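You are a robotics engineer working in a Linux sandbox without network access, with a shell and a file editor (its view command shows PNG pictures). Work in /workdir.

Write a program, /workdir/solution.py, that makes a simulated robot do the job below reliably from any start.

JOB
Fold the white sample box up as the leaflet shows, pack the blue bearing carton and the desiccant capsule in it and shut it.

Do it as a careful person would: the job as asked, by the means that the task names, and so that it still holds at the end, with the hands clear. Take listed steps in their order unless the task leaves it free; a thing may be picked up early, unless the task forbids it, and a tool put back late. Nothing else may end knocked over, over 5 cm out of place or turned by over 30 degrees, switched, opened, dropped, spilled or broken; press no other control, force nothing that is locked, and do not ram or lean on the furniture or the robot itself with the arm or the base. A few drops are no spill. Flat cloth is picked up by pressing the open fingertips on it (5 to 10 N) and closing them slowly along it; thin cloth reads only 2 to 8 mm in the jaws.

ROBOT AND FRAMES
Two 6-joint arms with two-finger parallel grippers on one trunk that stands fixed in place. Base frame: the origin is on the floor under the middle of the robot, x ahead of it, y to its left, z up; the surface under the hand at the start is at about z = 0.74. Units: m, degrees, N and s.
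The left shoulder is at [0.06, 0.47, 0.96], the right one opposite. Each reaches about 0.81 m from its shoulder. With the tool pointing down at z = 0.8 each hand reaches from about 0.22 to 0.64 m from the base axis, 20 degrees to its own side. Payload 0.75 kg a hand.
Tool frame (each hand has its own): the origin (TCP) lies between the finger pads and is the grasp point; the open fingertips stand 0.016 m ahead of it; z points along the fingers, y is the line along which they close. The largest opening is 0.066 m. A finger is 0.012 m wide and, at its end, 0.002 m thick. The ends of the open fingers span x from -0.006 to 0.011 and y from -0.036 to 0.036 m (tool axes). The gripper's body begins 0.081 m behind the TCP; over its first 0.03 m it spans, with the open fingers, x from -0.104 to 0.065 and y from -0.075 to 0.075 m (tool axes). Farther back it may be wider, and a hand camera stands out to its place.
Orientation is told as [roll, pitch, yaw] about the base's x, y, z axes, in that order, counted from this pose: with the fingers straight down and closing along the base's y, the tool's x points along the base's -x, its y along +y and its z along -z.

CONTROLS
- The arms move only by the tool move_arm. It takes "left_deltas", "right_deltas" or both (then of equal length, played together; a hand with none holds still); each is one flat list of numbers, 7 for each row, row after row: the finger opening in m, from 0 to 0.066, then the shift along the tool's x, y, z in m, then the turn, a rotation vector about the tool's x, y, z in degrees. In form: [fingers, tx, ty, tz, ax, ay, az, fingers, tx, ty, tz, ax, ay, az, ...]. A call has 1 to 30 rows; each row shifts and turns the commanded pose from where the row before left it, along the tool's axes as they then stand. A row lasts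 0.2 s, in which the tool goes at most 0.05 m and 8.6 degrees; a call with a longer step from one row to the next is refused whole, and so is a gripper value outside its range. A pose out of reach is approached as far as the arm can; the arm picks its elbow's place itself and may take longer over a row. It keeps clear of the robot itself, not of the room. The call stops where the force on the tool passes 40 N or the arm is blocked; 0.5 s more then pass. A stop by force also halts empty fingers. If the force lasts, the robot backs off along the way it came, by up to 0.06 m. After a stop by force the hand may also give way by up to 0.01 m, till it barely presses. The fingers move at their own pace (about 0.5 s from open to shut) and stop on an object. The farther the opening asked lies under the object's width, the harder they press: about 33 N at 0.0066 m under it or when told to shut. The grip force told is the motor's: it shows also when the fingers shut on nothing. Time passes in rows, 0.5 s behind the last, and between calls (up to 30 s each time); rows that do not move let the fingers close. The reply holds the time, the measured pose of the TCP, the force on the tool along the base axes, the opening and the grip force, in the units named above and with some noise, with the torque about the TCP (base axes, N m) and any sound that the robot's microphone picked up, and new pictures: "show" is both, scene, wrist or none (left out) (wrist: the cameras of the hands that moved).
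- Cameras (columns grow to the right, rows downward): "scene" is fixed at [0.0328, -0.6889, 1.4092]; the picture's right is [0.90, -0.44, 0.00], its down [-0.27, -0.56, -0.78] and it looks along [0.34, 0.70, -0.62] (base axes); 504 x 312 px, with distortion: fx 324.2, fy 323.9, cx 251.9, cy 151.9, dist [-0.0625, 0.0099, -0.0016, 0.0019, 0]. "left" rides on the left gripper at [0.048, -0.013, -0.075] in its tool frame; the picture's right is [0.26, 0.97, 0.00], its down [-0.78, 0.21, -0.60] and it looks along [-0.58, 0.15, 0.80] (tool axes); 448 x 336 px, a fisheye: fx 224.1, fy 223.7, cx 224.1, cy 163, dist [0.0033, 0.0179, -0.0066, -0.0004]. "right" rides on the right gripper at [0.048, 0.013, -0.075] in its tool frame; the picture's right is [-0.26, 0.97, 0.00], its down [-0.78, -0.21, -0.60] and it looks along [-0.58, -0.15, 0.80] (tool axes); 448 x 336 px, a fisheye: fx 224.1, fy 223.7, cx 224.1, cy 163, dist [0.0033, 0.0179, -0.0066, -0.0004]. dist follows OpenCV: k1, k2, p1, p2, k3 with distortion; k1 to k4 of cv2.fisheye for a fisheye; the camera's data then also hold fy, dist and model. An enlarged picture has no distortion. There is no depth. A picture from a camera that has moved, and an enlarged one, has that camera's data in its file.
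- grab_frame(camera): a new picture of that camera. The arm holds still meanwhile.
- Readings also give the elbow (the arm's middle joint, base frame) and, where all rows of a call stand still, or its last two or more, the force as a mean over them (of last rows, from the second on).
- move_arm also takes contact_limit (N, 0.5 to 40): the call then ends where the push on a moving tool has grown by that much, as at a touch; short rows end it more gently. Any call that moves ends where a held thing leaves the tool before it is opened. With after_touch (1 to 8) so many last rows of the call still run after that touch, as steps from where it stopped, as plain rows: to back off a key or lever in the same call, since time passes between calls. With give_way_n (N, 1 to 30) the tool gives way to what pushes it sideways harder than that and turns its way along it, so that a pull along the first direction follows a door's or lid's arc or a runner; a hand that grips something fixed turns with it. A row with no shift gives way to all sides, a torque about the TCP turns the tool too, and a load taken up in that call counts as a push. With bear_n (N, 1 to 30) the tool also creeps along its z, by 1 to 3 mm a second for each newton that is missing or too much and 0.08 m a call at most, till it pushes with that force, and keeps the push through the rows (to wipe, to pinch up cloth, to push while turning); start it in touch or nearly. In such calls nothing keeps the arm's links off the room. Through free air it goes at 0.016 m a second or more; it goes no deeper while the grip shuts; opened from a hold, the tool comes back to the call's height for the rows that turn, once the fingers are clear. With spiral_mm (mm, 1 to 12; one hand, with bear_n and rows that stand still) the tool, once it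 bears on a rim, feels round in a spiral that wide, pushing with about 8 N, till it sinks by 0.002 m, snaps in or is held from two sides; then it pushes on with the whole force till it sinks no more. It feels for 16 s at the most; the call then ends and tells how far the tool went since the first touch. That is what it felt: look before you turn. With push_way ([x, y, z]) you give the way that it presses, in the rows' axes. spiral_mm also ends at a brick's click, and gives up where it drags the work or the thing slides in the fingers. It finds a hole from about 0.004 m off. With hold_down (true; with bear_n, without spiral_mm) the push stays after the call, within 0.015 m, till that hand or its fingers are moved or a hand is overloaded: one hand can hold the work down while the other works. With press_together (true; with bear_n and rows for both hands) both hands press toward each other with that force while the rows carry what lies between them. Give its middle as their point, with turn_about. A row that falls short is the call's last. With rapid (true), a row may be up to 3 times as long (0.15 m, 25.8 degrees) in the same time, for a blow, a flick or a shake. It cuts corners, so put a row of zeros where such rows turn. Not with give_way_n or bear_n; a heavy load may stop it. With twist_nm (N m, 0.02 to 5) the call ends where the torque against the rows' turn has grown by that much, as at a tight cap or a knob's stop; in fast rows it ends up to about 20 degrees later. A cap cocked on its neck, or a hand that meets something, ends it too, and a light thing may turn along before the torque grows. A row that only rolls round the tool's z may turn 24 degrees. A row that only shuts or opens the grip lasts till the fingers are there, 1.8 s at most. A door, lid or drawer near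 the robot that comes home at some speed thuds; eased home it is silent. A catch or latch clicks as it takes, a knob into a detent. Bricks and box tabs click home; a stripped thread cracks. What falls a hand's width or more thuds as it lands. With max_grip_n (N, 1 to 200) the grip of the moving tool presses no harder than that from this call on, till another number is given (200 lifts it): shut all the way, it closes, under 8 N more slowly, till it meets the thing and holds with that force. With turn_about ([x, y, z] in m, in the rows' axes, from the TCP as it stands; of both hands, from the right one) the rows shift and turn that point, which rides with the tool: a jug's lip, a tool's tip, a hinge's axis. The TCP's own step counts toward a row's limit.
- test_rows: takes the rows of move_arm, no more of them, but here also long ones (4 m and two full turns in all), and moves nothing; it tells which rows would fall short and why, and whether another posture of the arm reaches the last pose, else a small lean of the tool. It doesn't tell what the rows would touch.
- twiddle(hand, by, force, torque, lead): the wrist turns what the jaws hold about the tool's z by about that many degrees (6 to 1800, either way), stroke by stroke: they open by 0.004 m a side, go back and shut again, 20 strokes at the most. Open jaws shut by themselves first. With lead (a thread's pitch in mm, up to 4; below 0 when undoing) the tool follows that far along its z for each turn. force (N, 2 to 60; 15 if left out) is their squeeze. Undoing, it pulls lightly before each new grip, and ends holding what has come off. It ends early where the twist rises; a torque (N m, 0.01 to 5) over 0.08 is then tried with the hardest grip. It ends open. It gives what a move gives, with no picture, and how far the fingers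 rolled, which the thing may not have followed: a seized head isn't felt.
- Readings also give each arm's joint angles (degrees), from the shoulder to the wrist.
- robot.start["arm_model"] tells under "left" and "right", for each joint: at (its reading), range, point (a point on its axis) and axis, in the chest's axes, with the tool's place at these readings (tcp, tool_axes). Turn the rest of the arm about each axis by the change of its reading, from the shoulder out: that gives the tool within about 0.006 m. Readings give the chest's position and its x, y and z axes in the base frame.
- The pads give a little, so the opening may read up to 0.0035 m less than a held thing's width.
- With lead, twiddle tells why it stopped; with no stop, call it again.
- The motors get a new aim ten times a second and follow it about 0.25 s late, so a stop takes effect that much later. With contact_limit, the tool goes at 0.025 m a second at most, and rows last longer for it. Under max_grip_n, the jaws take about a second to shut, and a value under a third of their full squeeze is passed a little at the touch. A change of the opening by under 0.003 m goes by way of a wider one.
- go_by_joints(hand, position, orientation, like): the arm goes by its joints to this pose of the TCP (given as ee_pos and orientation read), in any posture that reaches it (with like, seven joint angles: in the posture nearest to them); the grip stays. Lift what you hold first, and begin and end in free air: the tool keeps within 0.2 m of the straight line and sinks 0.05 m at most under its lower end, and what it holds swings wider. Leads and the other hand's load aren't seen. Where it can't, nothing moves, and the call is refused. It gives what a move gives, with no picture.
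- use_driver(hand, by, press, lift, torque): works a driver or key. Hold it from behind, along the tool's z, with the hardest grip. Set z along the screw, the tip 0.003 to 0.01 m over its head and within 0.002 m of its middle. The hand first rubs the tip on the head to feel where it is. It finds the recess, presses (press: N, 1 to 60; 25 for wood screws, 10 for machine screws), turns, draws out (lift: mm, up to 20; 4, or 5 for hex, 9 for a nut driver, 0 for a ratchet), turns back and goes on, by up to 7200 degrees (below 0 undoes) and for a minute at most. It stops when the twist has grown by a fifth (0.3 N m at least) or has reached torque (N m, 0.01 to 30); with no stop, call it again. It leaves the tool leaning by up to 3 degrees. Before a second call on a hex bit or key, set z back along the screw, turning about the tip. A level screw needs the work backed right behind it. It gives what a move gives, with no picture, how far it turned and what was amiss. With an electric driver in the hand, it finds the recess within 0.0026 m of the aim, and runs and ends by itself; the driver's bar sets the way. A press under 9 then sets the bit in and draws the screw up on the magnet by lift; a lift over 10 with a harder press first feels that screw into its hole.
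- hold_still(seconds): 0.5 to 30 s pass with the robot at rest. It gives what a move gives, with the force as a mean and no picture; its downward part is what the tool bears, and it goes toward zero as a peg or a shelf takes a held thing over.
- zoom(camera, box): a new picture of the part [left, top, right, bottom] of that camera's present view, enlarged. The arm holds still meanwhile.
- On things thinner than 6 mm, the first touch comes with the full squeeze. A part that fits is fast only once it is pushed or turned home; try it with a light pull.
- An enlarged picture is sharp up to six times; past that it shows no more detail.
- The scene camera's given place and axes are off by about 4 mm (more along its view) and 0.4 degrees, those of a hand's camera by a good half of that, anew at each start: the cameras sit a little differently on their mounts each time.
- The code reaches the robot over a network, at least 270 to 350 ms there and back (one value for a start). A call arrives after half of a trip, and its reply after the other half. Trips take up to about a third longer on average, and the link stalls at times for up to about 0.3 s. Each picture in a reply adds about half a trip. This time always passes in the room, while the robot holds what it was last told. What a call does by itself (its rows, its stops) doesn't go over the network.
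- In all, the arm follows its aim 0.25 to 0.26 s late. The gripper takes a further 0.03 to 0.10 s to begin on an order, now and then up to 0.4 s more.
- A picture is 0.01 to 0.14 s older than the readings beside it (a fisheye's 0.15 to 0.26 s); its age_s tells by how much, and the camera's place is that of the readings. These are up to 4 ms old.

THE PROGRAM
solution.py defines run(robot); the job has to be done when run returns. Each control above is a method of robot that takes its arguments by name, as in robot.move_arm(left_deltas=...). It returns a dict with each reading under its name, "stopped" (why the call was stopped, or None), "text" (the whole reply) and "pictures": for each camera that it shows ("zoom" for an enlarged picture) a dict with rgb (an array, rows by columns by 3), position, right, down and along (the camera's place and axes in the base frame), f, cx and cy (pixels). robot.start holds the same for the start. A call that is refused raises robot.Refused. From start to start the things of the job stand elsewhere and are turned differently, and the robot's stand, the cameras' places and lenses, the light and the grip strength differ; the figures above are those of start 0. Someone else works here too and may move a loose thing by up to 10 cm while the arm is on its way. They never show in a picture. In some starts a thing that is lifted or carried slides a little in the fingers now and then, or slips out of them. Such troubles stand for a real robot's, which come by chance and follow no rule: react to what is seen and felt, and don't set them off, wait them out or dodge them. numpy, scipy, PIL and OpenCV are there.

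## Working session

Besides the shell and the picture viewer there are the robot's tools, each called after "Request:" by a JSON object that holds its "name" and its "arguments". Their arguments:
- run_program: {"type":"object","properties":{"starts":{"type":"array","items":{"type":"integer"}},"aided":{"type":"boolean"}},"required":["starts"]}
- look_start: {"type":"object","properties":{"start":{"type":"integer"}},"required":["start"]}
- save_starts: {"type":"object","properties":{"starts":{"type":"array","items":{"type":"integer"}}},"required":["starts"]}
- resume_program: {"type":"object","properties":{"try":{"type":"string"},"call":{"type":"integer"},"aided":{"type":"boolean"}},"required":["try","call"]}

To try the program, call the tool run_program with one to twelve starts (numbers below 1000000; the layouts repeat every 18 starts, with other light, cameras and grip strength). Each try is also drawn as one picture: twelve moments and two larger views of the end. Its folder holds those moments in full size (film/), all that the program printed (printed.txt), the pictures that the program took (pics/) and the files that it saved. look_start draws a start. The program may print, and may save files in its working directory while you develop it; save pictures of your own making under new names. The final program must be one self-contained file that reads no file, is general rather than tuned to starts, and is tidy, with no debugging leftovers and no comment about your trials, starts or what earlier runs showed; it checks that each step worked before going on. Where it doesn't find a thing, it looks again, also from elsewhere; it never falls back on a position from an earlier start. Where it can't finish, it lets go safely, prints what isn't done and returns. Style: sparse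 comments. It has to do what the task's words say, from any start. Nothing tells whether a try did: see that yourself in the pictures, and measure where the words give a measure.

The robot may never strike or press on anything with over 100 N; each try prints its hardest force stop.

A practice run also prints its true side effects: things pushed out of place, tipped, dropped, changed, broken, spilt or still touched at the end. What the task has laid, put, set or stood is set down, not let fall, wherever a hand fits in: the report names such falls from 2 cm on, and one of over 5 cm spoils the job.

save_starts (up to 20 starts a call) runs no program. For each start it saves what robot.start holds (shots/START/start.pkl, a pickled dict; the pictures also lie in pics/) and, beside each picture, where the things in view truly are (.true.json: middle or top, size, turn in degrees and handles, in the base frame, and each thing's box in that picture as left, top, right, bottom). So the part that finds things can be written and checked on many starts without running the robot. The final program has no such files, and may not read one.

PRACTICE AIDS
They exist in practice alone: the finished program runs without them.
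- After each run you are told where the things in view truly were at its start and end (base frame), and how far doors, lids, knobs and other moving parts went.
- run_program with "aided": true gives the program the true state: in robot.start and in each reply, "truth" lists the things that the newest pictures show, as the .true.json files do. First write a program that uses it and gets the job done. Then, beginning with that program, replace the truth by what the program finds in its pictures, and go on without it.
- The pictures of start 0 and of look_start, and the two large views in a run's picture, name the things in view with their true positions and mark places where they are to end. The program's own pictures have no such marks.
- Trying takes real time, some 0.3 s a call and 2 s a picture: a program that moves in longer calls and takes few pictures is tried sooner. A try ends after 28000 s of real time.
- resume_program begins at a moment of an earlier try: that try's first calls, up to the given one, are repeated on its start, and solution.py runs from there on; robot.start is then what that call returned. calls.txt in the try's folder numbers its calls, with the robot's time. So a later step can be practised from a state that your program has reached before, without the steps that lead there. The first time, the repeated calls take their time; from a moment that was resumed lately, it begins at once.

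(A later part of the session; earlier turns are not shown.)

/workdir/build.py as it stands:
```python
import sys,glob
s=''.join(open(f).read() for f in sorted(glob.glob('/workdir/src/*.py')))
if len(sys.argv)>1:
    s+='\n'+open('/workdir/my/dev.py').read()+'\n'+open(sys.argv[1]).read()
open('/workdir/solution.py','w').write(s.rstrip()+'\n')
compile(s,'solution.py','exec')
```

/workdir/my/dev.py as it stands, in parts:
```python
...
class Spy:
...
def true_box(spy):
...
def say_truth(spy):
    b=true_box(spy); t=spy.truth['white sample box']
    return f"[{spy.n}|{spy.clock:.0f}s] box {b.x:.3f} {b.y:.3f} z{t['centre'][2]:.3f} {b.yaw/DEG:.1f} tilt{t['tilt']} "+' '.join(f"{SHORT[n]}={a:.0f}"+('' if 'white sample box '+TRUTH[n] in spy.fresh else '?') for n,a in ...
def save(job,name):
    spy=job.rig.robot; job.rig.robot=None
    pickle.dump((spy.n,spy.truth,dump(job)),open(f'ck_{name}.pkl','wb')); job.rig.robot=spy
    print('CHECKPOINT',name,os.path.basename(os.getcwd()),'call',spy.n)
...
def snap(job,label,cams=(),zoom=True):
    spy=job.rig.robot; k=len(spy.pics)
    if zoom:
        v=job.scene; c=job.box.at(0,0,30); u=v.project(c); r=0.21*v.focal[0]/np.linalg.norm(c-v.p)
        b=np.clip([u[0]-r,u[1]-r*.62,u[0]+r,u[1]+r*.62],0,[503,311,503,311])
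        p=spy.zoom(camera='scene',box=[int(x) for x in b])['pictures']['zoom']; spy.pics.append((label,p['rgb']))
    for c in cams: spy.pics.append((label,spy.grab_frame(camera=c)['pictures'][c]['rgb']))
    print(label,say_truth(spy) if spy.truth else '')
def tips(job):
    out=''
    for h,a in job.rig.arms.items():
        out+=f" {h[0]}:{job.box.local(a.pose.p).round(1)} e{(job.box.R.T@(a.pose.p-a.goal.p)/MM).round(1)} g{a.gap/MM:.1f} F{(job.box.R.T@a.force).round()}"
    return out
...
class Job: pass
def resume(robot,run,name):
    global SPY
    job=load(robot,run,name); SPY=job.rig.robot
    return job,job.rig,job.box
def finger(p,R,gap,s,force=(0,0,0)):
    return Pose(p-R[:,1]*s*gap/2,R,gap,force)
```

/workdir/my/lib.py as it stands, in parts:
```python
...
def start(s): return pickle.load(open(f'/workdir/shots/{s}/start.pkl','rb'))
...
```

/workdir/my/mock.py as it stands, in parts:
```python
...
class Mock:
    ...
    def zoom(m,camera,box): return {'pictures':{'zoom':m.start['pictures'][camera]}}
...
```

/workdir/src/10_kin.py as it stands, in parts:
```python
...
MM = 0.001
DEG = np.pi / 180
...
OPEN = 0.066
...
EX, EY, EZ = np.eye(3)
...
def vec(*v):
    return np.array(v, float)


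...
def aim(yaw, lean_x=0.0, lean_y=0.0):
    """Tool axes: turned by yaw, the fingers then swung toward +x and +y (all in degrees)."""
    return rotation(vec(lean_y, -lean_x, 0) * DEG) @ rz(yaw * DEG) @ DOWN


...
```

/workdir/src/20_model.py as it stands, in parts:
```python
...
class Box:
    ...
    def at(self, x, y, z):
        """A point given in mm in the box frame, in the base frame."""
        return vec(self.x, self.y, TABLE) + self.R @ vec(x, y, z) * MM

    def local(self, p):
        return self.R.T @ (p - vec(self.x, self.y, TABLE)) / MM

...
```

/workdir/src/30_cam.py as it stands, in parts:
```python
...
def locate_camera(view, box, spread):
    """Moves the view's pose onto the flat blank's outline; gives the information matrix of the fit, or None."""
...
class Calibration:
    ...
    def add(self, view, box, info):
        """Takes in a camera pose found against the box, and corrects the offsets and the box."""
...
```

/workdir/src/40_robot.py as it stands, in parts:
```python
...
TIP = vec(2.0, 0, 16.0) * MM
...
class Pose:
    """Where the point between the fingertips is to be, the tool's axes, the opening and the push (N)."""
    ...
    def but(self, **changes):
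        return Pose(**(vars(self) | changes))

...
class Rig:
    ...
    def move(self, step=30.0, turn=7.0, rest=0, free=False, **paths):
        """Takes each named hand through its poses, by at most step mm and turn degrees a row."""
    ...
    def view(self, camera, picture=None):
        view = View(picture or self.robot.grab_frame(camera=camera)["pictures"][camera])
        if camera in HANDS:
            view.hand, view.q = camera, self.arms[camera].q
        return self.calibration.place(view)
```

View /workdir/my/blank.png

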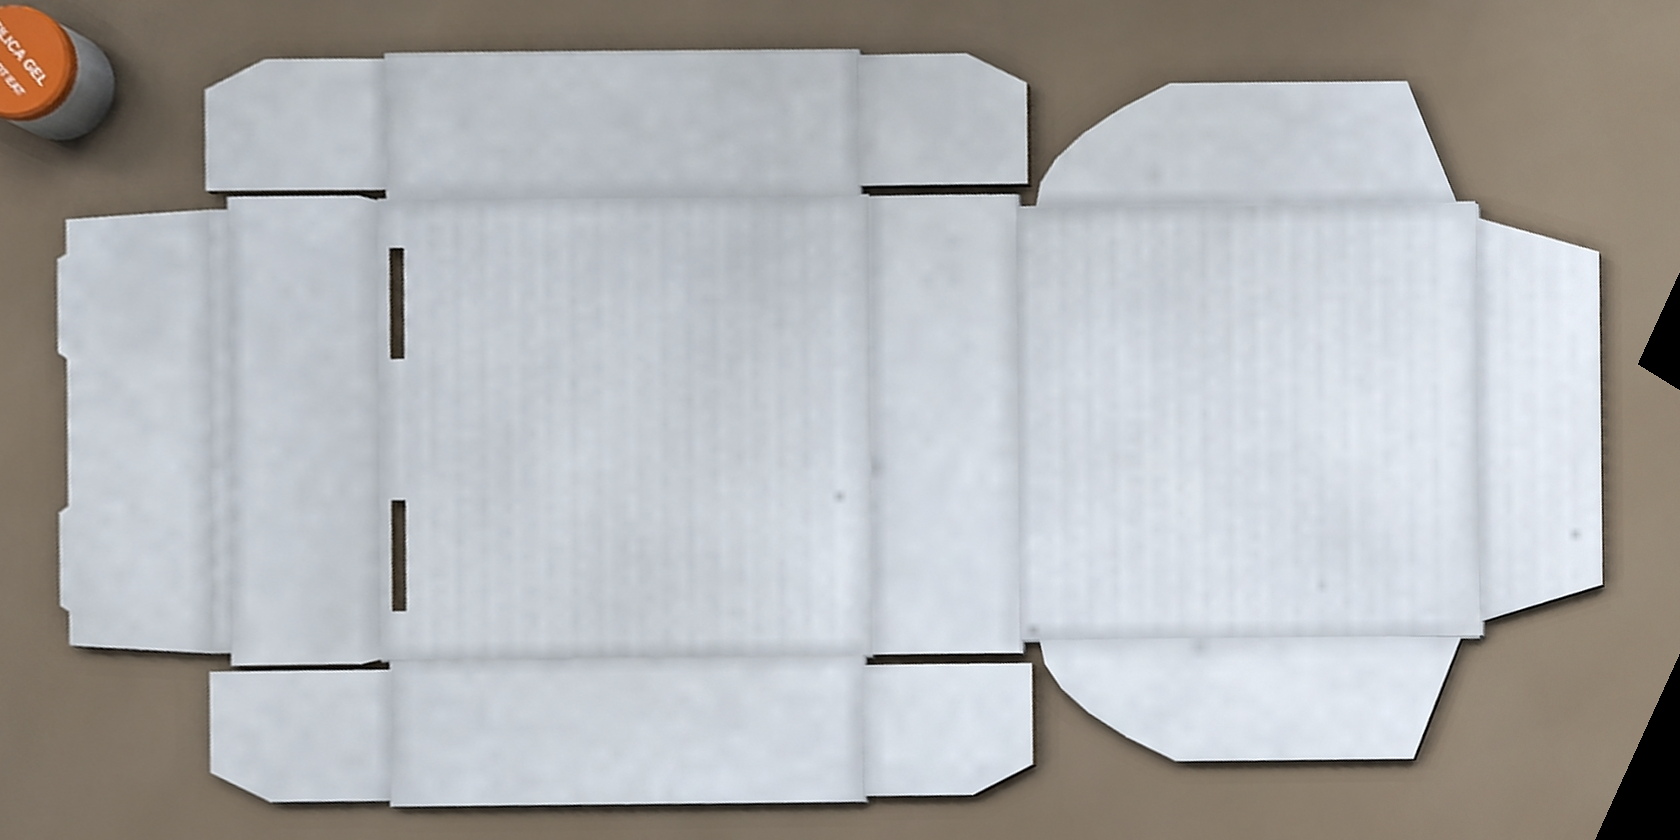

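```bash
cd /workdir; cat > my/e1.py <<'EOF'
def experiment(robot):
    global SPY
    SPY=spy=Spy(robot); job=Job(); job.rig=rig=Rig(spy); job.box=box=true_box(spy); cal=rig.calibration
    job.scene=rig.view('scene',robot.start['pictures']['scene'])
    def sight(v,spread):
        info=locate_camera(v,box,spread)
        print(v.hand,None if info is None else round(cal.add(v,box,info),1),end='; ')
    sight(job.scene,2); sight(rig.view('right',robot.start['pictures']['right']),8)
    for h,s,o in (('right',-1,'left'),('left',1,'right')):
        rig.move(free=True,**{o:Pose([0.3,-s*0.33,0.95],aim(0),OPEN)})
        for i,(x,y,z,yaw,lx,ly) in enumerate([(0.33,0.05,0.9,0,0,20),(0.3,0.1,0.87,50,-10,10),(0.33,0.03,0.87,-30,15,25),(0.36,0.02,0.85,60,-25,25),(0.33,0.1,0.88,20,22,-5)]):
            rig.move(free=True,rest=1,**{h:Pose([x+.03,box.y*.5+s*y,z],aim(-s*yaw,lx,-s*ly),OPEN)})
            sight(rig.view(h),8 if i==0 else 2)
    t=true_box(spy); print(box.x-t.x,box.y-t.y,(box.yaw-t.yaw)/DEG)
    rig.move(free=True,left=Pose([0.38,0.15,0.85],aim(0,0,-25),0),right=Pose([0.3,-0.2,0.85],aim(90,0,10),0))
    save(job,'cal')
    rig.move(free=True,left=Pose(box.at(0,30,25),box.R@aim(0,0,-35),0))
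    rig.move(step=4,left=Pose(box.at(0,30,3),box.R@aim(0,0,-35),0)); print(tips(job))
    rig.move(step=3,rest=2,left=rig.left.goal.but(force=[0,0,-10])); print(tips(job))
    snap(job,'hold')
    save(job,'hold')
    R=box.R@aim(90,8,15)
    f=lambda x,z,F=(0,0,0),g=0.06,R=R:finger(box.at(x,-10,z),R,g,1,box.R@vec(*F))
    rig.move(free=True,right=[f(-133,100),f(-133,20)]); print(tips(job))
    rig.move(step=5,right=[f(-133,1),f(-133,1,(0,0,-2))]); snap(job,'down',['right']); print(tips(job))
    save(job,'down')
    rig.move(step=2,right=[f(-125,1.5,(0,0,-1)),f(-125,1.5,(3,0,-1))]); snap(job,'push'); print(tips(job))
    for a in (10,20,35,50):
        r=48
        rig.move(step=2,right=f(-76.5-r*np.cos(a*DEG),1.5+r*np.sin(a*DEG),(3*np.cos(a*DEG),0,0))); snap(job,f'a{a}'); print(tips(job))
    snap(job,'end',['right','left'],False)
    save(job,'lift')
EOF
python3 build.py my/e1.py && python3 my/mock.py 10 | tail -5
```

```text
 l:[ -6.8  43.2 -24.5] e[ -6.8  13.2 -27.5] g0.0 F[ 1. -0.  0.] r:[-70.1 -10.9  45.5] e[16.1 -0.4 12.4] g60.0 F[-0. -0. -0.]
a50 [41|59s] box 0.420 -0.074 z0.741 0.5 tilt0 
 l:[ -6.8  43.2 -24.5] e[ -6.8  13.2 -27.5] g0.0 F[ 1. -0.  0.] r:[-64.3 -10.2  54.5] e[13.4  0.3 12.1] g60.0 F[-0. -0. -0.]
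end [43|59s] box 0.420 -0.074 z0.741 0.5 tilt0 
CHECKPOINT lift mock call 43
```

Request:
{"name": "run_program", "arguments": {"starts": [10], "aided": true}}

```text
start 10: the program ran to its end; ended at 70 s after 43 calls; force stops 0; side effects: sample box is still touched; picture: runs/011_start10/film.png
truly, at the start (base frame, m): white sample box middle [0.42, -0.074, 0.741], turned -180.0 degrees; blue bearing carton middle [0.415, 0.257, 0.75], turned 99.0 degrees; white sample box inside top [0.42, -0.075, 0.743], turned -180.0 degrees; desiccant capsule middle [0.535, 0.115, 0.75], turned -140.0 degrees; white sample box right side middle [0.318, -0.074, 0.741], turned to -0.0 degrees (shut 90.0, open 0.0); white sample box inner wall middle [0.419, 0.088, 0.741], turned to 0.0 degrees (shut 90.0, open 0.0); white sample box right back ear middle [0.319, -0.18, 0.741], turned to 0.0 degrees (shut 90.0, open 0.0); white sample box wall top middle [0.419, 0.061, 0.741], turned to -0.0 degrees (shut 90.0, open 0.0); white sample box back wall middle [0.42, -0.18, 0.741], turned to -0.0 degrees (shut 90.0, open 0.0); white sample box front wall middle [0.419, 0.033, 0.741], turned to -0.0 degrees (shut 90.0, open 0.0); white sample box right front ear middle [0.318, 0.033, 0.741], turned to -0.0 degrees (shut 90.0, open 0.0); white sample box right lid wing middle [0.33, -0.285, 0.741], turned to 0.0 degrees (shut 90.0, open 0.0); white sample box left front ear middle [0.52, 0.034, 0.741], turned to -0.0 degrees (shut 90.0, open 0.0); white sample box lid middle [0.421, -0.281, 0.741], turned to 0.0 degrees (shut 90.0, open 0.0); white sample box left side middle [0.521, -0.073, 0.741], turned to -0.0 degrees (shut 90.0, open 0.0); white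 sample box left back ear middle [0.521, -0.179, 0.741], turned to 0.0 degrees (shut 90.0, open 0.0)
truly, at the end (base frame, m): white sample box middle [0.42, -0.074, 0.741], turned -180.0 degrees; blue bearing carton middle [0.415, 0.257, 0.75], turned 99.0 degrees; white sample box inside top [0.42, -0.075, 0.743], turned -180.0 degrees; desiccant capsule middle [0.535, 0.115, 0.75], turned -140.0 degrees; white sample box right side middle [0.319, -0.074, 0.742], turned to 0.4 degrees (shut 90.0, open 0.0); white sample box front wall middle [0.419, 0.033, 0.741], turned to 0.0 degrees (shut 90.0, open 0.0); white sample box wall top middle [0.419, 0.061, 0.742], turned to -0.0 degrees (shut 90.0, open 0.0); white sample box left side middle [0.521, -0.073, 0.741], turned to 0.0 degrees (shut 90.0, open 0.0); white sample box right back ear middle [0.32, -0.18, 0.742], turned to 0.0 degrees (shut 90.0, open 0.0); white sample box left front ear middle [0.52, 0.034, 0.742], turned to 0.0 degrees (shut 90.0, open 0.0); white sample box inner wall middle [0.419, 0.088, 0.742], turned to -0.0 degrees (shut 90.0, open 0.0); white sample box right front ear middle [0.318, 0.033, 0.742], turned to 0.0 degrees (shut 90.0, open 0.0); white sample box back wall middle [0.421, -0.18, 0.741], turned to 0.0 degrees (shut 90.0, open 0.0); white sample box left back ear middle [0.522, -0.179, 0.741], turned to 0.0 degrees (shut 90.0, open 0.0); white sample box right lid wing middle [0.33, -0.285, 0.741], turned to 0.0 degrees (shut 90.0, open 0.0); white sample box lid middle [0.421, -0.281, 0.742], turned to -0.0 degrees (shut 90.0, open 0.0)
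truly, parts that move: white sample box right side turns from 90 (shut) to 0 (open) degrees: -0 at the start, -0 to 5.5 on the way, 0.4 at the end; white sample box inner wall turns from 90 (shut) to 0 (open) degrees: 0 at the start, 0 to 0 on the way, -0 at the end; white sample box right back ear turns from 90 (shut) to 0 (open) degrees: 0 at the start, 0 to 0 on the way, 0 at the end; white sample box wall top turns from 90 (shut) to 0 (open) degrees: -0 at the start, -0 to -0 on the way, -0 at the end; white sample box back wall turns from 90 (shut) to 0 (open) degrees: -0 at the start, -0 to -0 on the way, 0 at the end; white sample box front wall turns from 90 (shut) to 0 (open) degrees: -0 at the start, -0 to -0 on the way, 0 at the end; white sample box right front ear turns from 90 (shut) to 0 (open) degrees: -0 at the start, -0 to -0 on the way, 0 at the end; white sample box right lid wing turns from 90 (shut) to 0 (open) degrees: 0 at the start, 0 to 0 on the way, 0 at the end
None 0.2; right 0.0; right 0.7; right 1.7; right 1.9; right 2.3; right 1.5; left 0.1; left 0.5; left 1.8; left 1.0; left 1.5; 0.0046577009363056865 0.0018787670857292882 -0.27547428619529246
CHECKPOINT cal 011_start10 call 23
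 l:[ 0.  28.5  4.1] e[ 0.  -1.5  1.1] g0.0 F[-8.  9.  6.] r:[-124.  -127.1  110.9] e[1.2 0.3 0.9] g0.3 F[-4. -4.  2.]
 l:[ 0.3 28.6  2.9] e[ 0.3 -1.4 -0.1] g0.0 F[-4.  3. 17.] r:[-123.9 -126.9  110.5] e[1.2 0.4 0.5] g0.3 F[-5. -4.  2.]
hold [27|51s] box 0.420 -0.074 z0.741 0.5 tilt0 
CHECKPOINT hold 011_start10 call 27
 l:[ 0.4 28.5  2.8] e[ 0.4 -1.5 -0.2] g0.0 F[-4.  2. 16.] r:[-102.1  -10.9   24.7] e[ 1.2 -0.3  0.5] g60.8 F[2. 4. 4.]
down [31|55s] box 0.420 -0.074 z0.741 0.5 tilt0 
 l:[ 0.4 28.5  2.8] e[ 0.4 -1.5 -0.2] g0.0 F[-3.  2. 17.] r:[-102.9  -11.6    4.9] e[ 0.4 -1.  -0.3] g60.5 F[-0. -3.  9.]
CHECKPOINT down 011_start10 call 31
push [33|58s] box 0.420 -0.074 z0.741 0.5 tilt0 
 l:[ 0.5 28.6  2.8] e[ 0.5 -1.4 -0.2] g0.0 F[-2.  1. 16.] r:[-100.9  -10.4    4.8] e[-5.6  0.1 -0.8] g61.4 F[-13.  -8.  12.]
a10 [35|61s] box 0.420 -0.074 z0.741 0.5 tilt0 near=6
 l:[ 0.5 28.5  2.8] e[ 0.5 -1.5 -0.2] g0.0 F[-3.  3. 17.] r:[-92.5 -12.2   9.6] e[ 1.6 -1.7 -4.4] g60.7 F[-4. -1. -9.]
a20 [37|63s] box 0.420 -0.074 z0.741 0.5 tilt0 
 l:[ 0.5 28.5  2.8] e[ 0.5 -1.5 -0.2] g0.0 F[-3.  1. 17.] r:[-79.9 -16.5  21.4] e[12.  -6.  -0.6] g60.3 F[-1. -0. -8.]
a35 [39|66s] box 0.420 -0.074 z0.741 0.5 tilt0 
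 l:[ 0.5 28.5  2.8] e[ 0.5 -1.5 -0.2] g0.0 F[-3.  1. 16.] r:[-76.3 -15.5  32.4] e[ 9.8 -5.  -0.8] g60.3 F[-2. -1. -9.]
a50 [41|68s] box 0.420 -0.074 z0.741 0.5 tilt0 
 l:[ 0.5 28.5  2.8] e[ 0.5 -1.5 -0.2] g0.0 F[-2.  2. 16.] r:[-69.4 -14.4  41.5] e[ 8.2 -3.8 -0.9] g60.3 F[-1. -2. -7.]
end [43|68s] box 0.420 -0.074 z0.741 0.5 tilt0 
CHECKPOINT lift 011_start10 call 43
```

View /workdir/my/sheet.png

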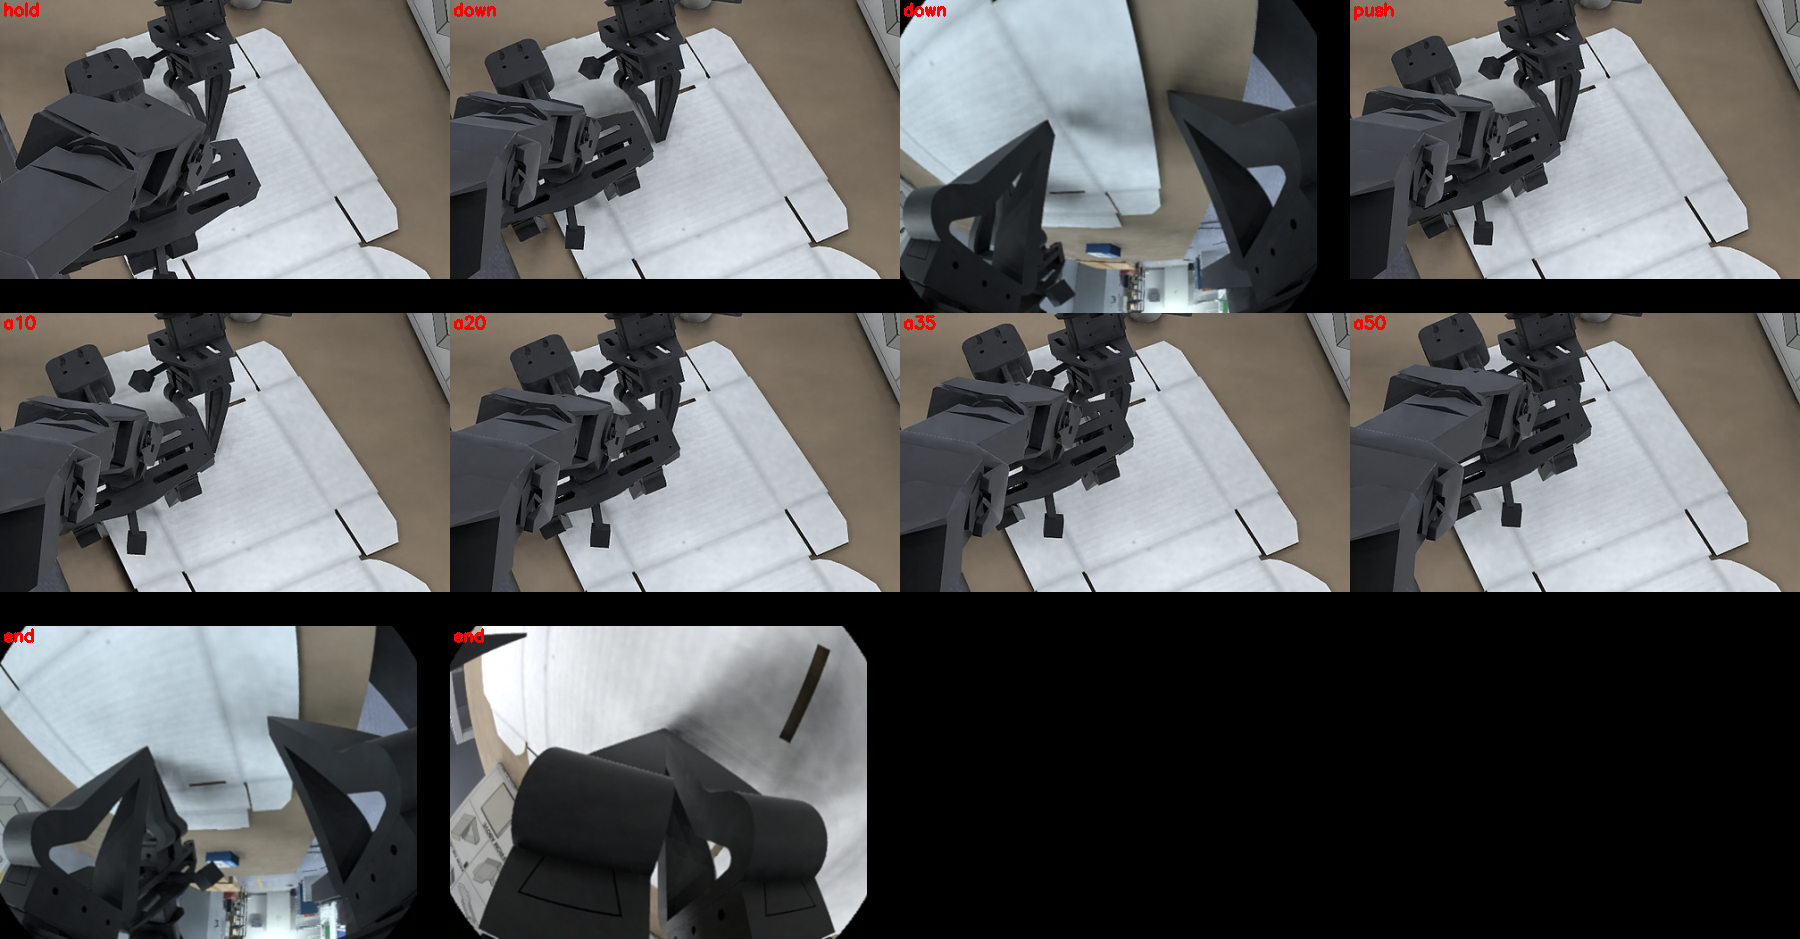

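```bash
cd /workdir; cat > my/e2.py <<'EOF'
def experiment(robot):
    job,rig,box=resume(robot,'011','down')
    R=box.R@aim(90,8,15)
    f=lambda x,z,F=(0,0,0),g=0.06,R=R:finger(box.at(x,-10,z),R,g,1,box.R@vec(*F))
    def say(l): snap(job,l); print('  ',tips(job).split(' r:')[1])
    rig.move(left=rig.left.goal.but(force=[0,0,-20]))
    rig.move(step=2,rest=1,right=[f(-125,1,(0,0,-1)),f(-125,1,(7,0,-1))]); say('push')
    r=48.5
    def arc(a,F): return f(-76.5-r*np.cos(a*DEG),1+r*np.sin(a*DEG),(F*np.cos(a*DEG),0,-F*np.sin(a*DEG)))
    rig.move(step=3,right=[arc(10,6),arc(20,5),arc(30,3),arc(40,1.5)]); say('a40')
    save(job,'a40')
    rig.move(step=3,right=[f(-100,28),f(-85,25)]); say('in')
    snap(job,'in',['right'],False)
    rig.move(step=5,right=[f(-120,25)]); say('back')
    save(job,'lift')
EOF
python3 build.py my/e2.py
```

```text
(no output)
```

Request:
{"name": "resume_program", "arguments": {"try": "011_start10", "call": 31, "aided": true}}

```text
start 10: the program ran to its end; ended at 71 s after 10 calls; force stops 0; side effects: sample box is still touched; picture: runs/012_start10/film.png
truly, at the start (base frame, m): white sample box middle [0.42, -0.074, 0.741], turned -180.0 degrees; blue bearing carton middle [0.415, 0.257, 0.75], turned 99.0 degrees; white sample box inside top [0.42, -0.075, 0.743], turned -180.0 degrees; desiccant capsule middle [0.535, 0.115, 0.75], turned -140.0 degrees; white sample box right side middle [0.318, -0.074, 0.741], turned to -0.0 degrees (shut 90.0, open 0.0); white sample box inner wall middle [0.419, 0.088, 0.741], turned to 0.0 degrees (shut 90.0, open 0.0); white sample box right back ear middle [0.319, -0.18, 0.741], turned to 0.0 degrees (shut 90.0, open 0.0); white sample box wall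 top middle [0.419, 0.061, 0.741], turned to -0.0 degrees (shut 90.0, open 0.0); white sample box back wall middle [0.42, -0.18, 0.741], turned to -0.0 degrees (shut 90.0, open 0.0); white sample box front wall middle [0.419, 0.033, 0.741], turned to -0.0 degrees (shut 90.0, open 0.0); white sample box right front ear middle [0.318, 0.033, 0.741], turned to -0.0 degrees (shut 90.0, open 0.0); white sample box right lid wing middle [0.33, -0.285, 0.741], turned to 0.0 degrees (shut 90.0, open 0.0); white sample box left front ear middle [0.52, 0.034, 0.741], turned to -0.0 degrees (shut 90.0, open 0.0); white sample box lid middle [0.421, -0.281, 0.741], turned to 0.0 degrees (shut 90.0, open 0.0); white sample box left side middle [0.521, -0.073, 0.741], turned to -0.0 degrees (shut 90.0, open 0.0); white sample box left back ear middle [0.521, -0.179, 0.741], turned to 0.0 degrees (shut 90.0, open 0.0)
truly, at the end (base frame, m): white sample box middle [0.421, -0.072, 0.741], turned -179.0 degrees; blue bearing carton middle [0.415, 0.257, 0.75], turned 99.0 degrees; white sample box inside top [0.421, -0.074, 0.743], turned -179.0 degrees; desiccant capsule middle [0.535, 0.115, 0.75], turned -140.0 degrees; white sample box right side middle [0.32, -0.074, 0.742], turned to 0.2 degrees (shut 90.0, open 0.0); white sample box front wall middle [0.419, 0.034, 0.742], turned to 0.1 degrees (shut 90.0, open 0.0); white sample box wall top middle [0.419, 0.062, 0.742], turned to -0.0 degrees (shut 90.0, open 0.0); white sample box right back ear middle [0.322, -0.18, 0.742], turned to 0.1 degrees (shut 90.0, open 0.0); white sample box left side middle [0.522, -0.071, 0.742], turned to 0.1 degrees (shut 90.0, open 0.0); white sample box left front ear middle [0.52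, 0.037, 0.742], turned to 0.1 degrees (shut 90.0, open 0.0); white sample box right front ear middle [0.318, 0.033, 0.742], turned to 0.0 degrees (shut 90.0, open 0.0); white sample box inner wall middle [0.418, 0.089, 0.742], turned to -0.0 degrees (shut 90.0, open 0.0); white sample box back wall middle [0.423, -0.179, 0.741], turned to 0.1 degrees (shut 90.0, open 0.0); white sample box left back ear middle [0.524, -0.176, 0.742], turned to 0.1 degrees (shut 90.0, open 0.0); white sample box right lid wing middle [0.334, -0.285, 0.742], turned to 0.0 degrees (shut 90.0, open 0.0); white sample box lid middle [0.425, -0.28, 0.742], turned to -0.1 degrees (shut 90.0, open 0.0)
truly, parts that move: white sample box right side turns from 90 (shut) to 0 (open) degrees: -0 at the start, -0 to 0.2 on the way, 0.2 at the end; white sample box inner wall turns from 90 (shut) to 0 (open) degrees: 0 at the start, 0 to 0 on the way, -0 at the end; white sample box right back ear turns from 90 (shut) to 0 (open) degrees: 0 at the start, 0 to 0.1 on the way, 0.1 at the end; white sample box wall top turns from 90 (shut) to 0 (open) degrees: -0 at the start, -0 to -0 on the way, -0 at the end; white sample box back wall turns from 90 (shut) to 0 (open) degrees: -0 at the start, -0 to 0.1 on the way, 0.1 at the end; white sample box front wall turns from 90 (shut) to 0 (open) degrees: -0 at the start, -0 to 0.1 on the way, 0.1 at the end; white sample box right front ear turns from 90 (shut) to 0 (open) degrees: -0 at the start, -0 to -0 on the way, 0 at the end; white sample box right lid wing turns from 90 (shut) to 0 (open) degrees: 0 at the start, 0 to 0 on the way, 0 at the end
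push [34|60s] box 0.421 -0.073 z0.741 0.6 tilt0 
   [-90.8 -11.5   5.4] e[ 4.5 -1.   0.3] g61.9 F[-16.  -9.   9.]
a40 [36|64s] box 0.421 -0.073 z0.741 1.1 tilt0 
   [-78.9 -15.3  32.8] e[ 5.  -4.8 -3.5] g60.2 F[-1. -1. -8.]
CHECKPOINT a40 012_start10 call 36
in [38|67s] box 0.421 -0.073 z0.741 1.1 tilt0 
   [-57.2  -9.3  27.8] e[-2.   1.2 -1.4] g60.2 F[ -8. -10.   3.]
in [39|67s] box 0.421 -0.072 z0.741 1.1 tilt0 
back [41|70s] box 0.421 -0.072 z0.741 1.1 tilt0 
   [-89.6 -11.   27.4] e[ 0.7 -0.4 -1.8] g60.2 F[ 9. 10. -6.]
CHECKPOINT lift 012_start10 call 41
```

```bash
cd /workdir; ls runs/012_start10 runs/012_start10/pics runs/012_start10/film; cat runs/012_start10/calls.txt | cut -c1-250 | tail -12
```

```text
runs/012_start10:
calls.txt
ck_a40.pkl
ck_lift.pkl
film
film.png
pics
printed.txt
sheet.png
solution.py

runs/012_start10/film:
00_0s.png
01_7s.png
02_15s.png
03_22s.png
04_29s.png
05_37s.png
06_45s.png
07_51s.png
08_56s.png
09_64s.png
10_70s.png
11_71s.png

runs/012_start10/pics:
039_right.json
039_right.png
043_zoom.json
043_zoom.png
046_zoom.json
046_zoom.png
048_zoom.json
048_zoom.png
049_right.json
049_right.png
052_zoom.json
052_zoom.png
30 55.7 s zoom
31 56.2 s grab_frame
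32 57.8 s move_arm
33 60.0 s move_arm
34 60.3 s zoom
35 63.8 s move_arm
36 64.1 s zoom
37 67.3 s move_arm
38 67.6 s zoom
39 68.1 s grab_frame
40 70.5 s move_arm
41 70.8 s zoom
```

View /workdir/runs/012_start10/film.png

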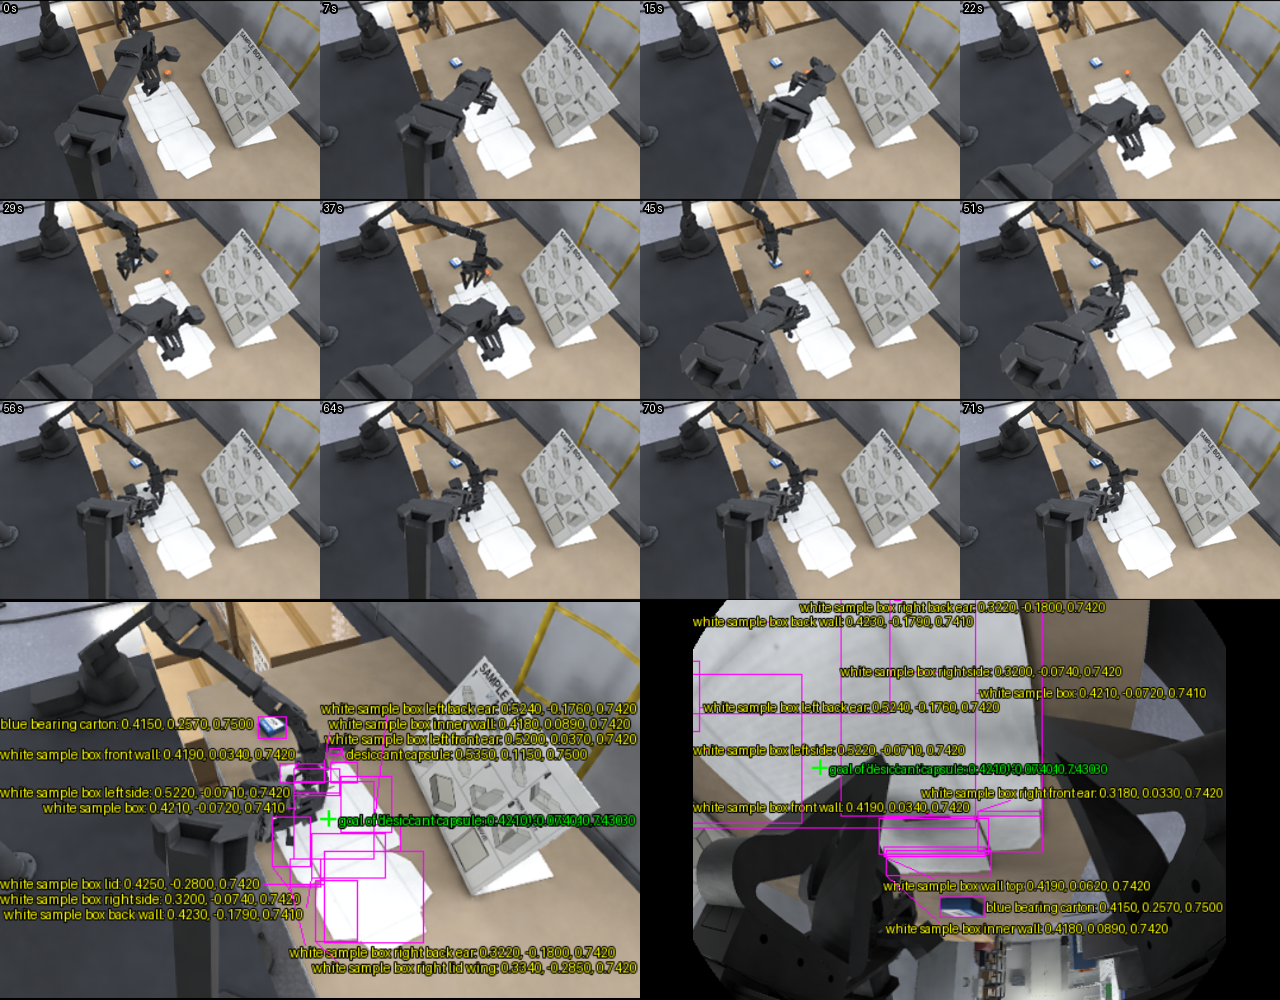

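```bash
cd /workdir; cat >> my/dev.py <<'EOF'
def fing(job,h):
    a=job.rig.arms[h]; P=a.pose; b=job.box; z=b.R.T@P.R[:,2]
    return f"{h[0]}+{b.local(P.p+P.R[:,1]*a.gap/2).round(1)} -{b.local(P.p-P.R[:,1]*a.gap/2).round(1)} lean{(np.arcsin(z[:2])/DEG).round(1)} g{a.gap/MM:.1f} F{(b.R.T@a.force).round()}"
def close_up(job,label,h,s=0,r=45):
    spy=job.rig.robot; gap=job.rig.arms[h].gap; sy=1 if h=='right' else -1
    d=TIP+EY*s*gap/2-vec(.048,.013*sy,-.075); c=np.array([[-.26*sy,.97,0],[-.78,-.21*sy,-.6],[-.58,-.15*sy,.8]])@d
    u=c[:2]/np.hypot(*c[:2])*np.arctan2(np.hypot(*c[:2]),c[2])*224+(224,163)
    p=spy.zoom(camera=h,box=[int(x) for x in (u[0]-r,u[1]-r*.7,u[0]+r,u[1]+r*.7)])['pictures']['zoom']; spy.pics.append((label,p['rgb']))
    print(label,say_truth(spy) if spy.truth else '','\n   ',fing(job,h))
EOF
cat > my/e2.py <<'EOF'
def experiment(robot):
    job,rig,box=resume(robot,'011','down')
    R=box.R@aim(90,8,15)
    f=lambda x,z,F=(0,0,0),g=0.06,R=R:finger(box.at(x,-10,z),R,g,1,box.R@vec(*F))
    say=lambda l:close_up(job,l,'right',1)
    rig.move(left=rig.left.goal.but(force=[0,0,-20])); say('down')
    for F in (2,4,5.5):
        rig.move(step=2,rest=1,right=[f(-125,1,(F,0,-1))]); say(f'F{F}')
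    for z in (2,3,4,6,8):
        rig.move(step=1,right=[f(-125,z,(5.5,0,-1))]); say(f'z{z}')
EOF
python3 build.py my/e2.py
```

```text
(no output)
```

Request:
{"name": "resume_program", "arguments": {"try": "011_start10", "call": 31, "aided": true}}

```text
start 10: the program ran to its end; ended at 72 s after 18 calls; force stops 0; side effects: sample box is still touched; sample box right side is still touched; picture: runs/013_start10/film.png
truly, at the start (base frame, m): white sample box middle [0.42, -0.074, 0.741], turned -180.0 degrees; blue bearing carton middle [0.415, 0.257, 0.75], turned 99.0 degrees; white sample box inside top [0.42, -0.075, 0.743], turned -180.0 degrees; desiccant capsule middle [0.535, 0.115, 0.75], turned -140.0 degrees; white sample box right side middle [0.318, -0.074, 0.741], turned to -0.0 degrees (shut 90.0, open 0.0); white sample box inner wall middle [0.419, 0.088, 0.741], turned to 0.0 degrees (shut 90.0, open 0.0); white sample box right back ear middle [0.319, -0.18, 0.741], turned to 0.0 degrees (shut 90.0, open 0.0); white sample box wall top middle [0.419, 0.061, 0.741], turned to -0.0 degrees (shut 90.0, open 0.0); white sample box back wall middle [0.42, -0.18, 0.741], turned to -0.0 degrees (shut 90.0, open 0.0); white sample box front wall middle [0.419, 0.033, 0.741], turned to -0.0 degrees (shut 90.0, open 0.0); white sample box right front ear middle [0.318, 0.033, 0.741], turned to -0.0 degrees (shut 90.0, open 0.0); white sample box right lid wing middle [0.33, -0.285, 0.741], turned to 0.0 degrees (shut 90.0, open 0.0); white sample box left front ear middle [0.52, 0.034, 0.741], turned to -0.0 degrees (shut 90.0, open 0.0); white sample box lid middle [0.421, -0.281, 0.741], turned to 0.0 degrees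 (shut 90.0, open 0.0); white sample box left side middle [0.521, -0.073, 0.741], turned to -0.0 degrees (shut 90.0, open 0.0); white sample box left back ear middle [0.521, -0.179, 0.741], turned to 0.0 degrees (shut 90.0, open 0.0)
truly, at the end (base frame, m): white sample box middle [0.42, -0.073, 0.741], turned -179.0 degrees; blue bearing carton middle [0.415, 0.257, 0.75], turned 99.0 degrees; white sample box inside top [0.42, -0.075, 0.743], turned -179.0 degrees; desiccant capsule middle [0.535, 0.115, 0.75], turned -140.0 degrees; white sample box right side middle [0.319, -0.074, 0.743], turned to 3.7 degrees (shut 90.0, open 0.0); white sample box front wall middle [0.419, 0.033, 0.741], turned to 0.0 degrees (shut 90.0, open 0.0); white sample box right back ear middle [0.32, -0.18, 0.743], turned to 0.1 degrees (shut 90.0, open 0.0); white sample box wall top middle [0.419, 0.061, 0.742], turned to -0.0 degrees (shut 90.0, open 0.0); white sample box left side middle [0.521, -0.072, 0.741], turned to 0.0 degrees (shut 90.0, open 0.0); white sample box right front ear middle [0.318, 0.034, 0.743], turned to 0.0 degrees (shut 90.0, open 0.0); white sample box left front ear middle [0.52, 0.035, 0.742], turned to 0.0 degrees (shut 90.0, open 0.0); white sample box inner wall middle [0.419, 0.089, 0.742], turned to -0.0 degrees (shut 90.0, open 0.0); white sample box back wall middle [0.421, -0.179, 0.741], turned to 0.0 degrees (shut 90.0, open 0.0); white sample box left back ear middle [0.522, -0.178, 0.741], turned to 0.0 degrees (shut 90.0, open 0.0); white sample box right lid wing middle [0.332, -0.284, 0.741], turned to 0.0 degrees (shut 90.0, open 0.0); white sample box lid middle [0.422, -0.28, 0.742], turned to -0.0 degrees (shut 90.0, open 0.0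)
truly, parts that move: white sample box right side turns from 90 (shut) to 0 (open) degrees: -0 at the start, -0 to 3.7 on the way, 3.7 at the end; white sample box inner wall turns from 90 (shut) to 0 (open) degrees: 0 at the start, 0 to 0 on the way, -0 at the end; white sample box right back ear turns from 90 (shut) to 0 (open) degrees: 0 at the start, 0 to 0.1 on the way, 0.1 at the end; white sample box wall top turns from 90 (shut) to 0 (open) degrees: -0 at the start, -0 to -0 on the way, -0 at the end; white sample box back wall turns from 90 (shut) to 0 (open) degrees: -0 at the start, -0 to -0 on the way, 0 at the end; white sample box front wall turns from 90 (shut) to 0 (open) degrees: -0 at the start, -0 to -0 on the way, 0 at the end; white sample box right front ear turns from 90 (shut) to 0 (open) degrees: -0 at the start, -0 to -0 on the way, 0 at the end; white sample box right lid wing turns from 90 (shut) to 0 (open) degrees: 0 at the start, 0 to 0 on the way, 0 at the end
down [33|58s] box 0.420 -0.074 z0.741 0.5 tilt0  
    r+[-132.7  -10.8    0.8] -[-73.1 -12.2   9. ] lean[ 7.9 14.8] g60.2 F[-1. -3.  9.]
F2 [35|60s] box 0.420 -0.074 z0.741 0.5 tilt0  
    r+[-127.8   -9.7    0.8] -[-67.6 -10.    8.8] lean[ 7.5 14.5] g60.8 F[-12. -10.  10.]
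F4 [37|62s] box 0.420 -0.073 z0.741 0.5 tilt0  
    r+[-122.6  -10.1    0.8] -[-62.1 -11.    9.4] lean[ 8.  14.8] g61.2 F[-9. -3.  6.]
F5.5 [39|64s] box 0.420 -0.073 z0.741 0.5 tilt0  
    r+[-122.5   -9.8    0.8] -[-61.3 -10.3   9.8] lean[ 8.2 14.9] g61.8 F[-10.  -3.  10.]
z2 [41|65s] box 0.420 -0.073 z0.741 0.5 tilt0  
    r+[-122.4   -9.8    0.8] -[-61.4 -10.4   9.7] lean[ 8.1 14.9] g61.7 F[-13.  -6.   3.]
z3 [43|67s] box 0.420 -0.073 z0.741 0.5 tilt0  
    r+[-122.4   -9.7    0.8] -[-61.4 -10.4   9.6] lean[ 8.2 14.9] g61.7 F[-8. -0. -4.]
z4 [45|68s] box 0.420 -0.073 z0.741 0.5 tilt0  
    r+[-122.5   -9.9    0.9] -[-61.4 -11.    9.9] lean[ 8.4 14.6] g61.7 F[-5.  6. -8.]
z6 [47|70s] box 0.420 -0.073 z0.741 0.6 tilt0 near=1 
    r+[-122.4  -10.     1.9] -[-61.4 -11.1  10.9] lean[ 8.3 14.6] g61.7 F[ -6.   4. -10.]
z8 [49|72s] box 0.420 -0.073 z0.741 0.6 tilt0 near=4 
    r+[-122.   -10.     3.9] -[-61.4 -11.   12.8] lean[ 8.3 14.6] g61.3 F[ -5.   4. -10.]
```

View /workdir/my/sheet.png

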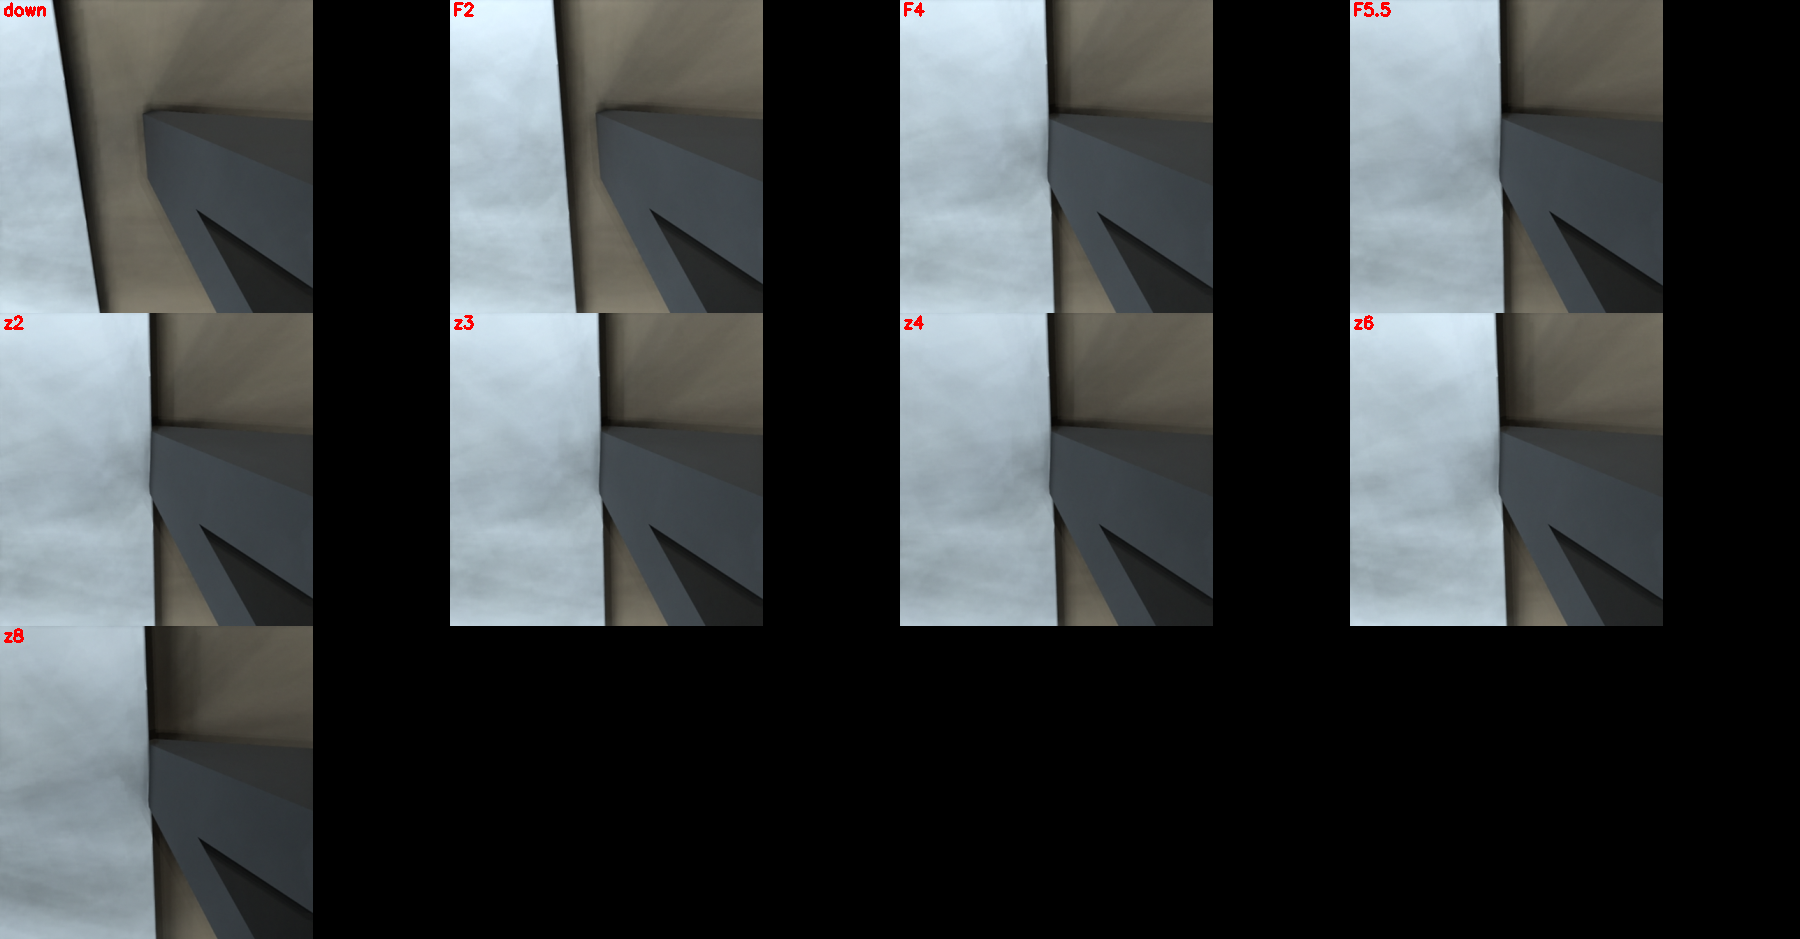

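```bash
cd /workdir; cat > my/e2.py <<'EOF'
def experiment(robot):
    job,rig,box=resume(robot,'011','down')
    R=box.R@aim(90,8,8)
    f=lambda x,z,F=(0,0,0),g=0.06,R=R:finger(box.at(x+2.7,-10,z),R,g,1,box.R@vec(*F))
    def say(l): close_up(job,l,'right',1,r=90)
    rig.move(left=rig.left.goal.but(force=[0,0,-20]))
    rig.move(step=2,rest=1,right=[f(-128,1,(0,0,-1)),f(-125,1,(4.5,0,-1))]); say('push')
    r=48.5
    def arc(a,F): return f(-76.5-r*np.cos(a*DEG),1+r*np.sin(a*DEG),(F*np.cos(a*DEG),0,-F*np.sin(a*DEG)+1))
    for a,F in ((8,4.5),(16,4),(24,3.5),(32,3),(40,2)):
        rig.move(step=1.5,right=[arc(a,F)]); say(f'a{a}')
    save(job,'a40')
    rig.move(step=2,right=[f(-100,28,(1,0,0)),f(-85,25,(1,0,0))]); say('in')
    rig.move(step=5,right=[f(-120,20)]); say('back')
    save(job,'lift')
EOF
python3 build.py my/e2.py
```

```text
(no output)
```

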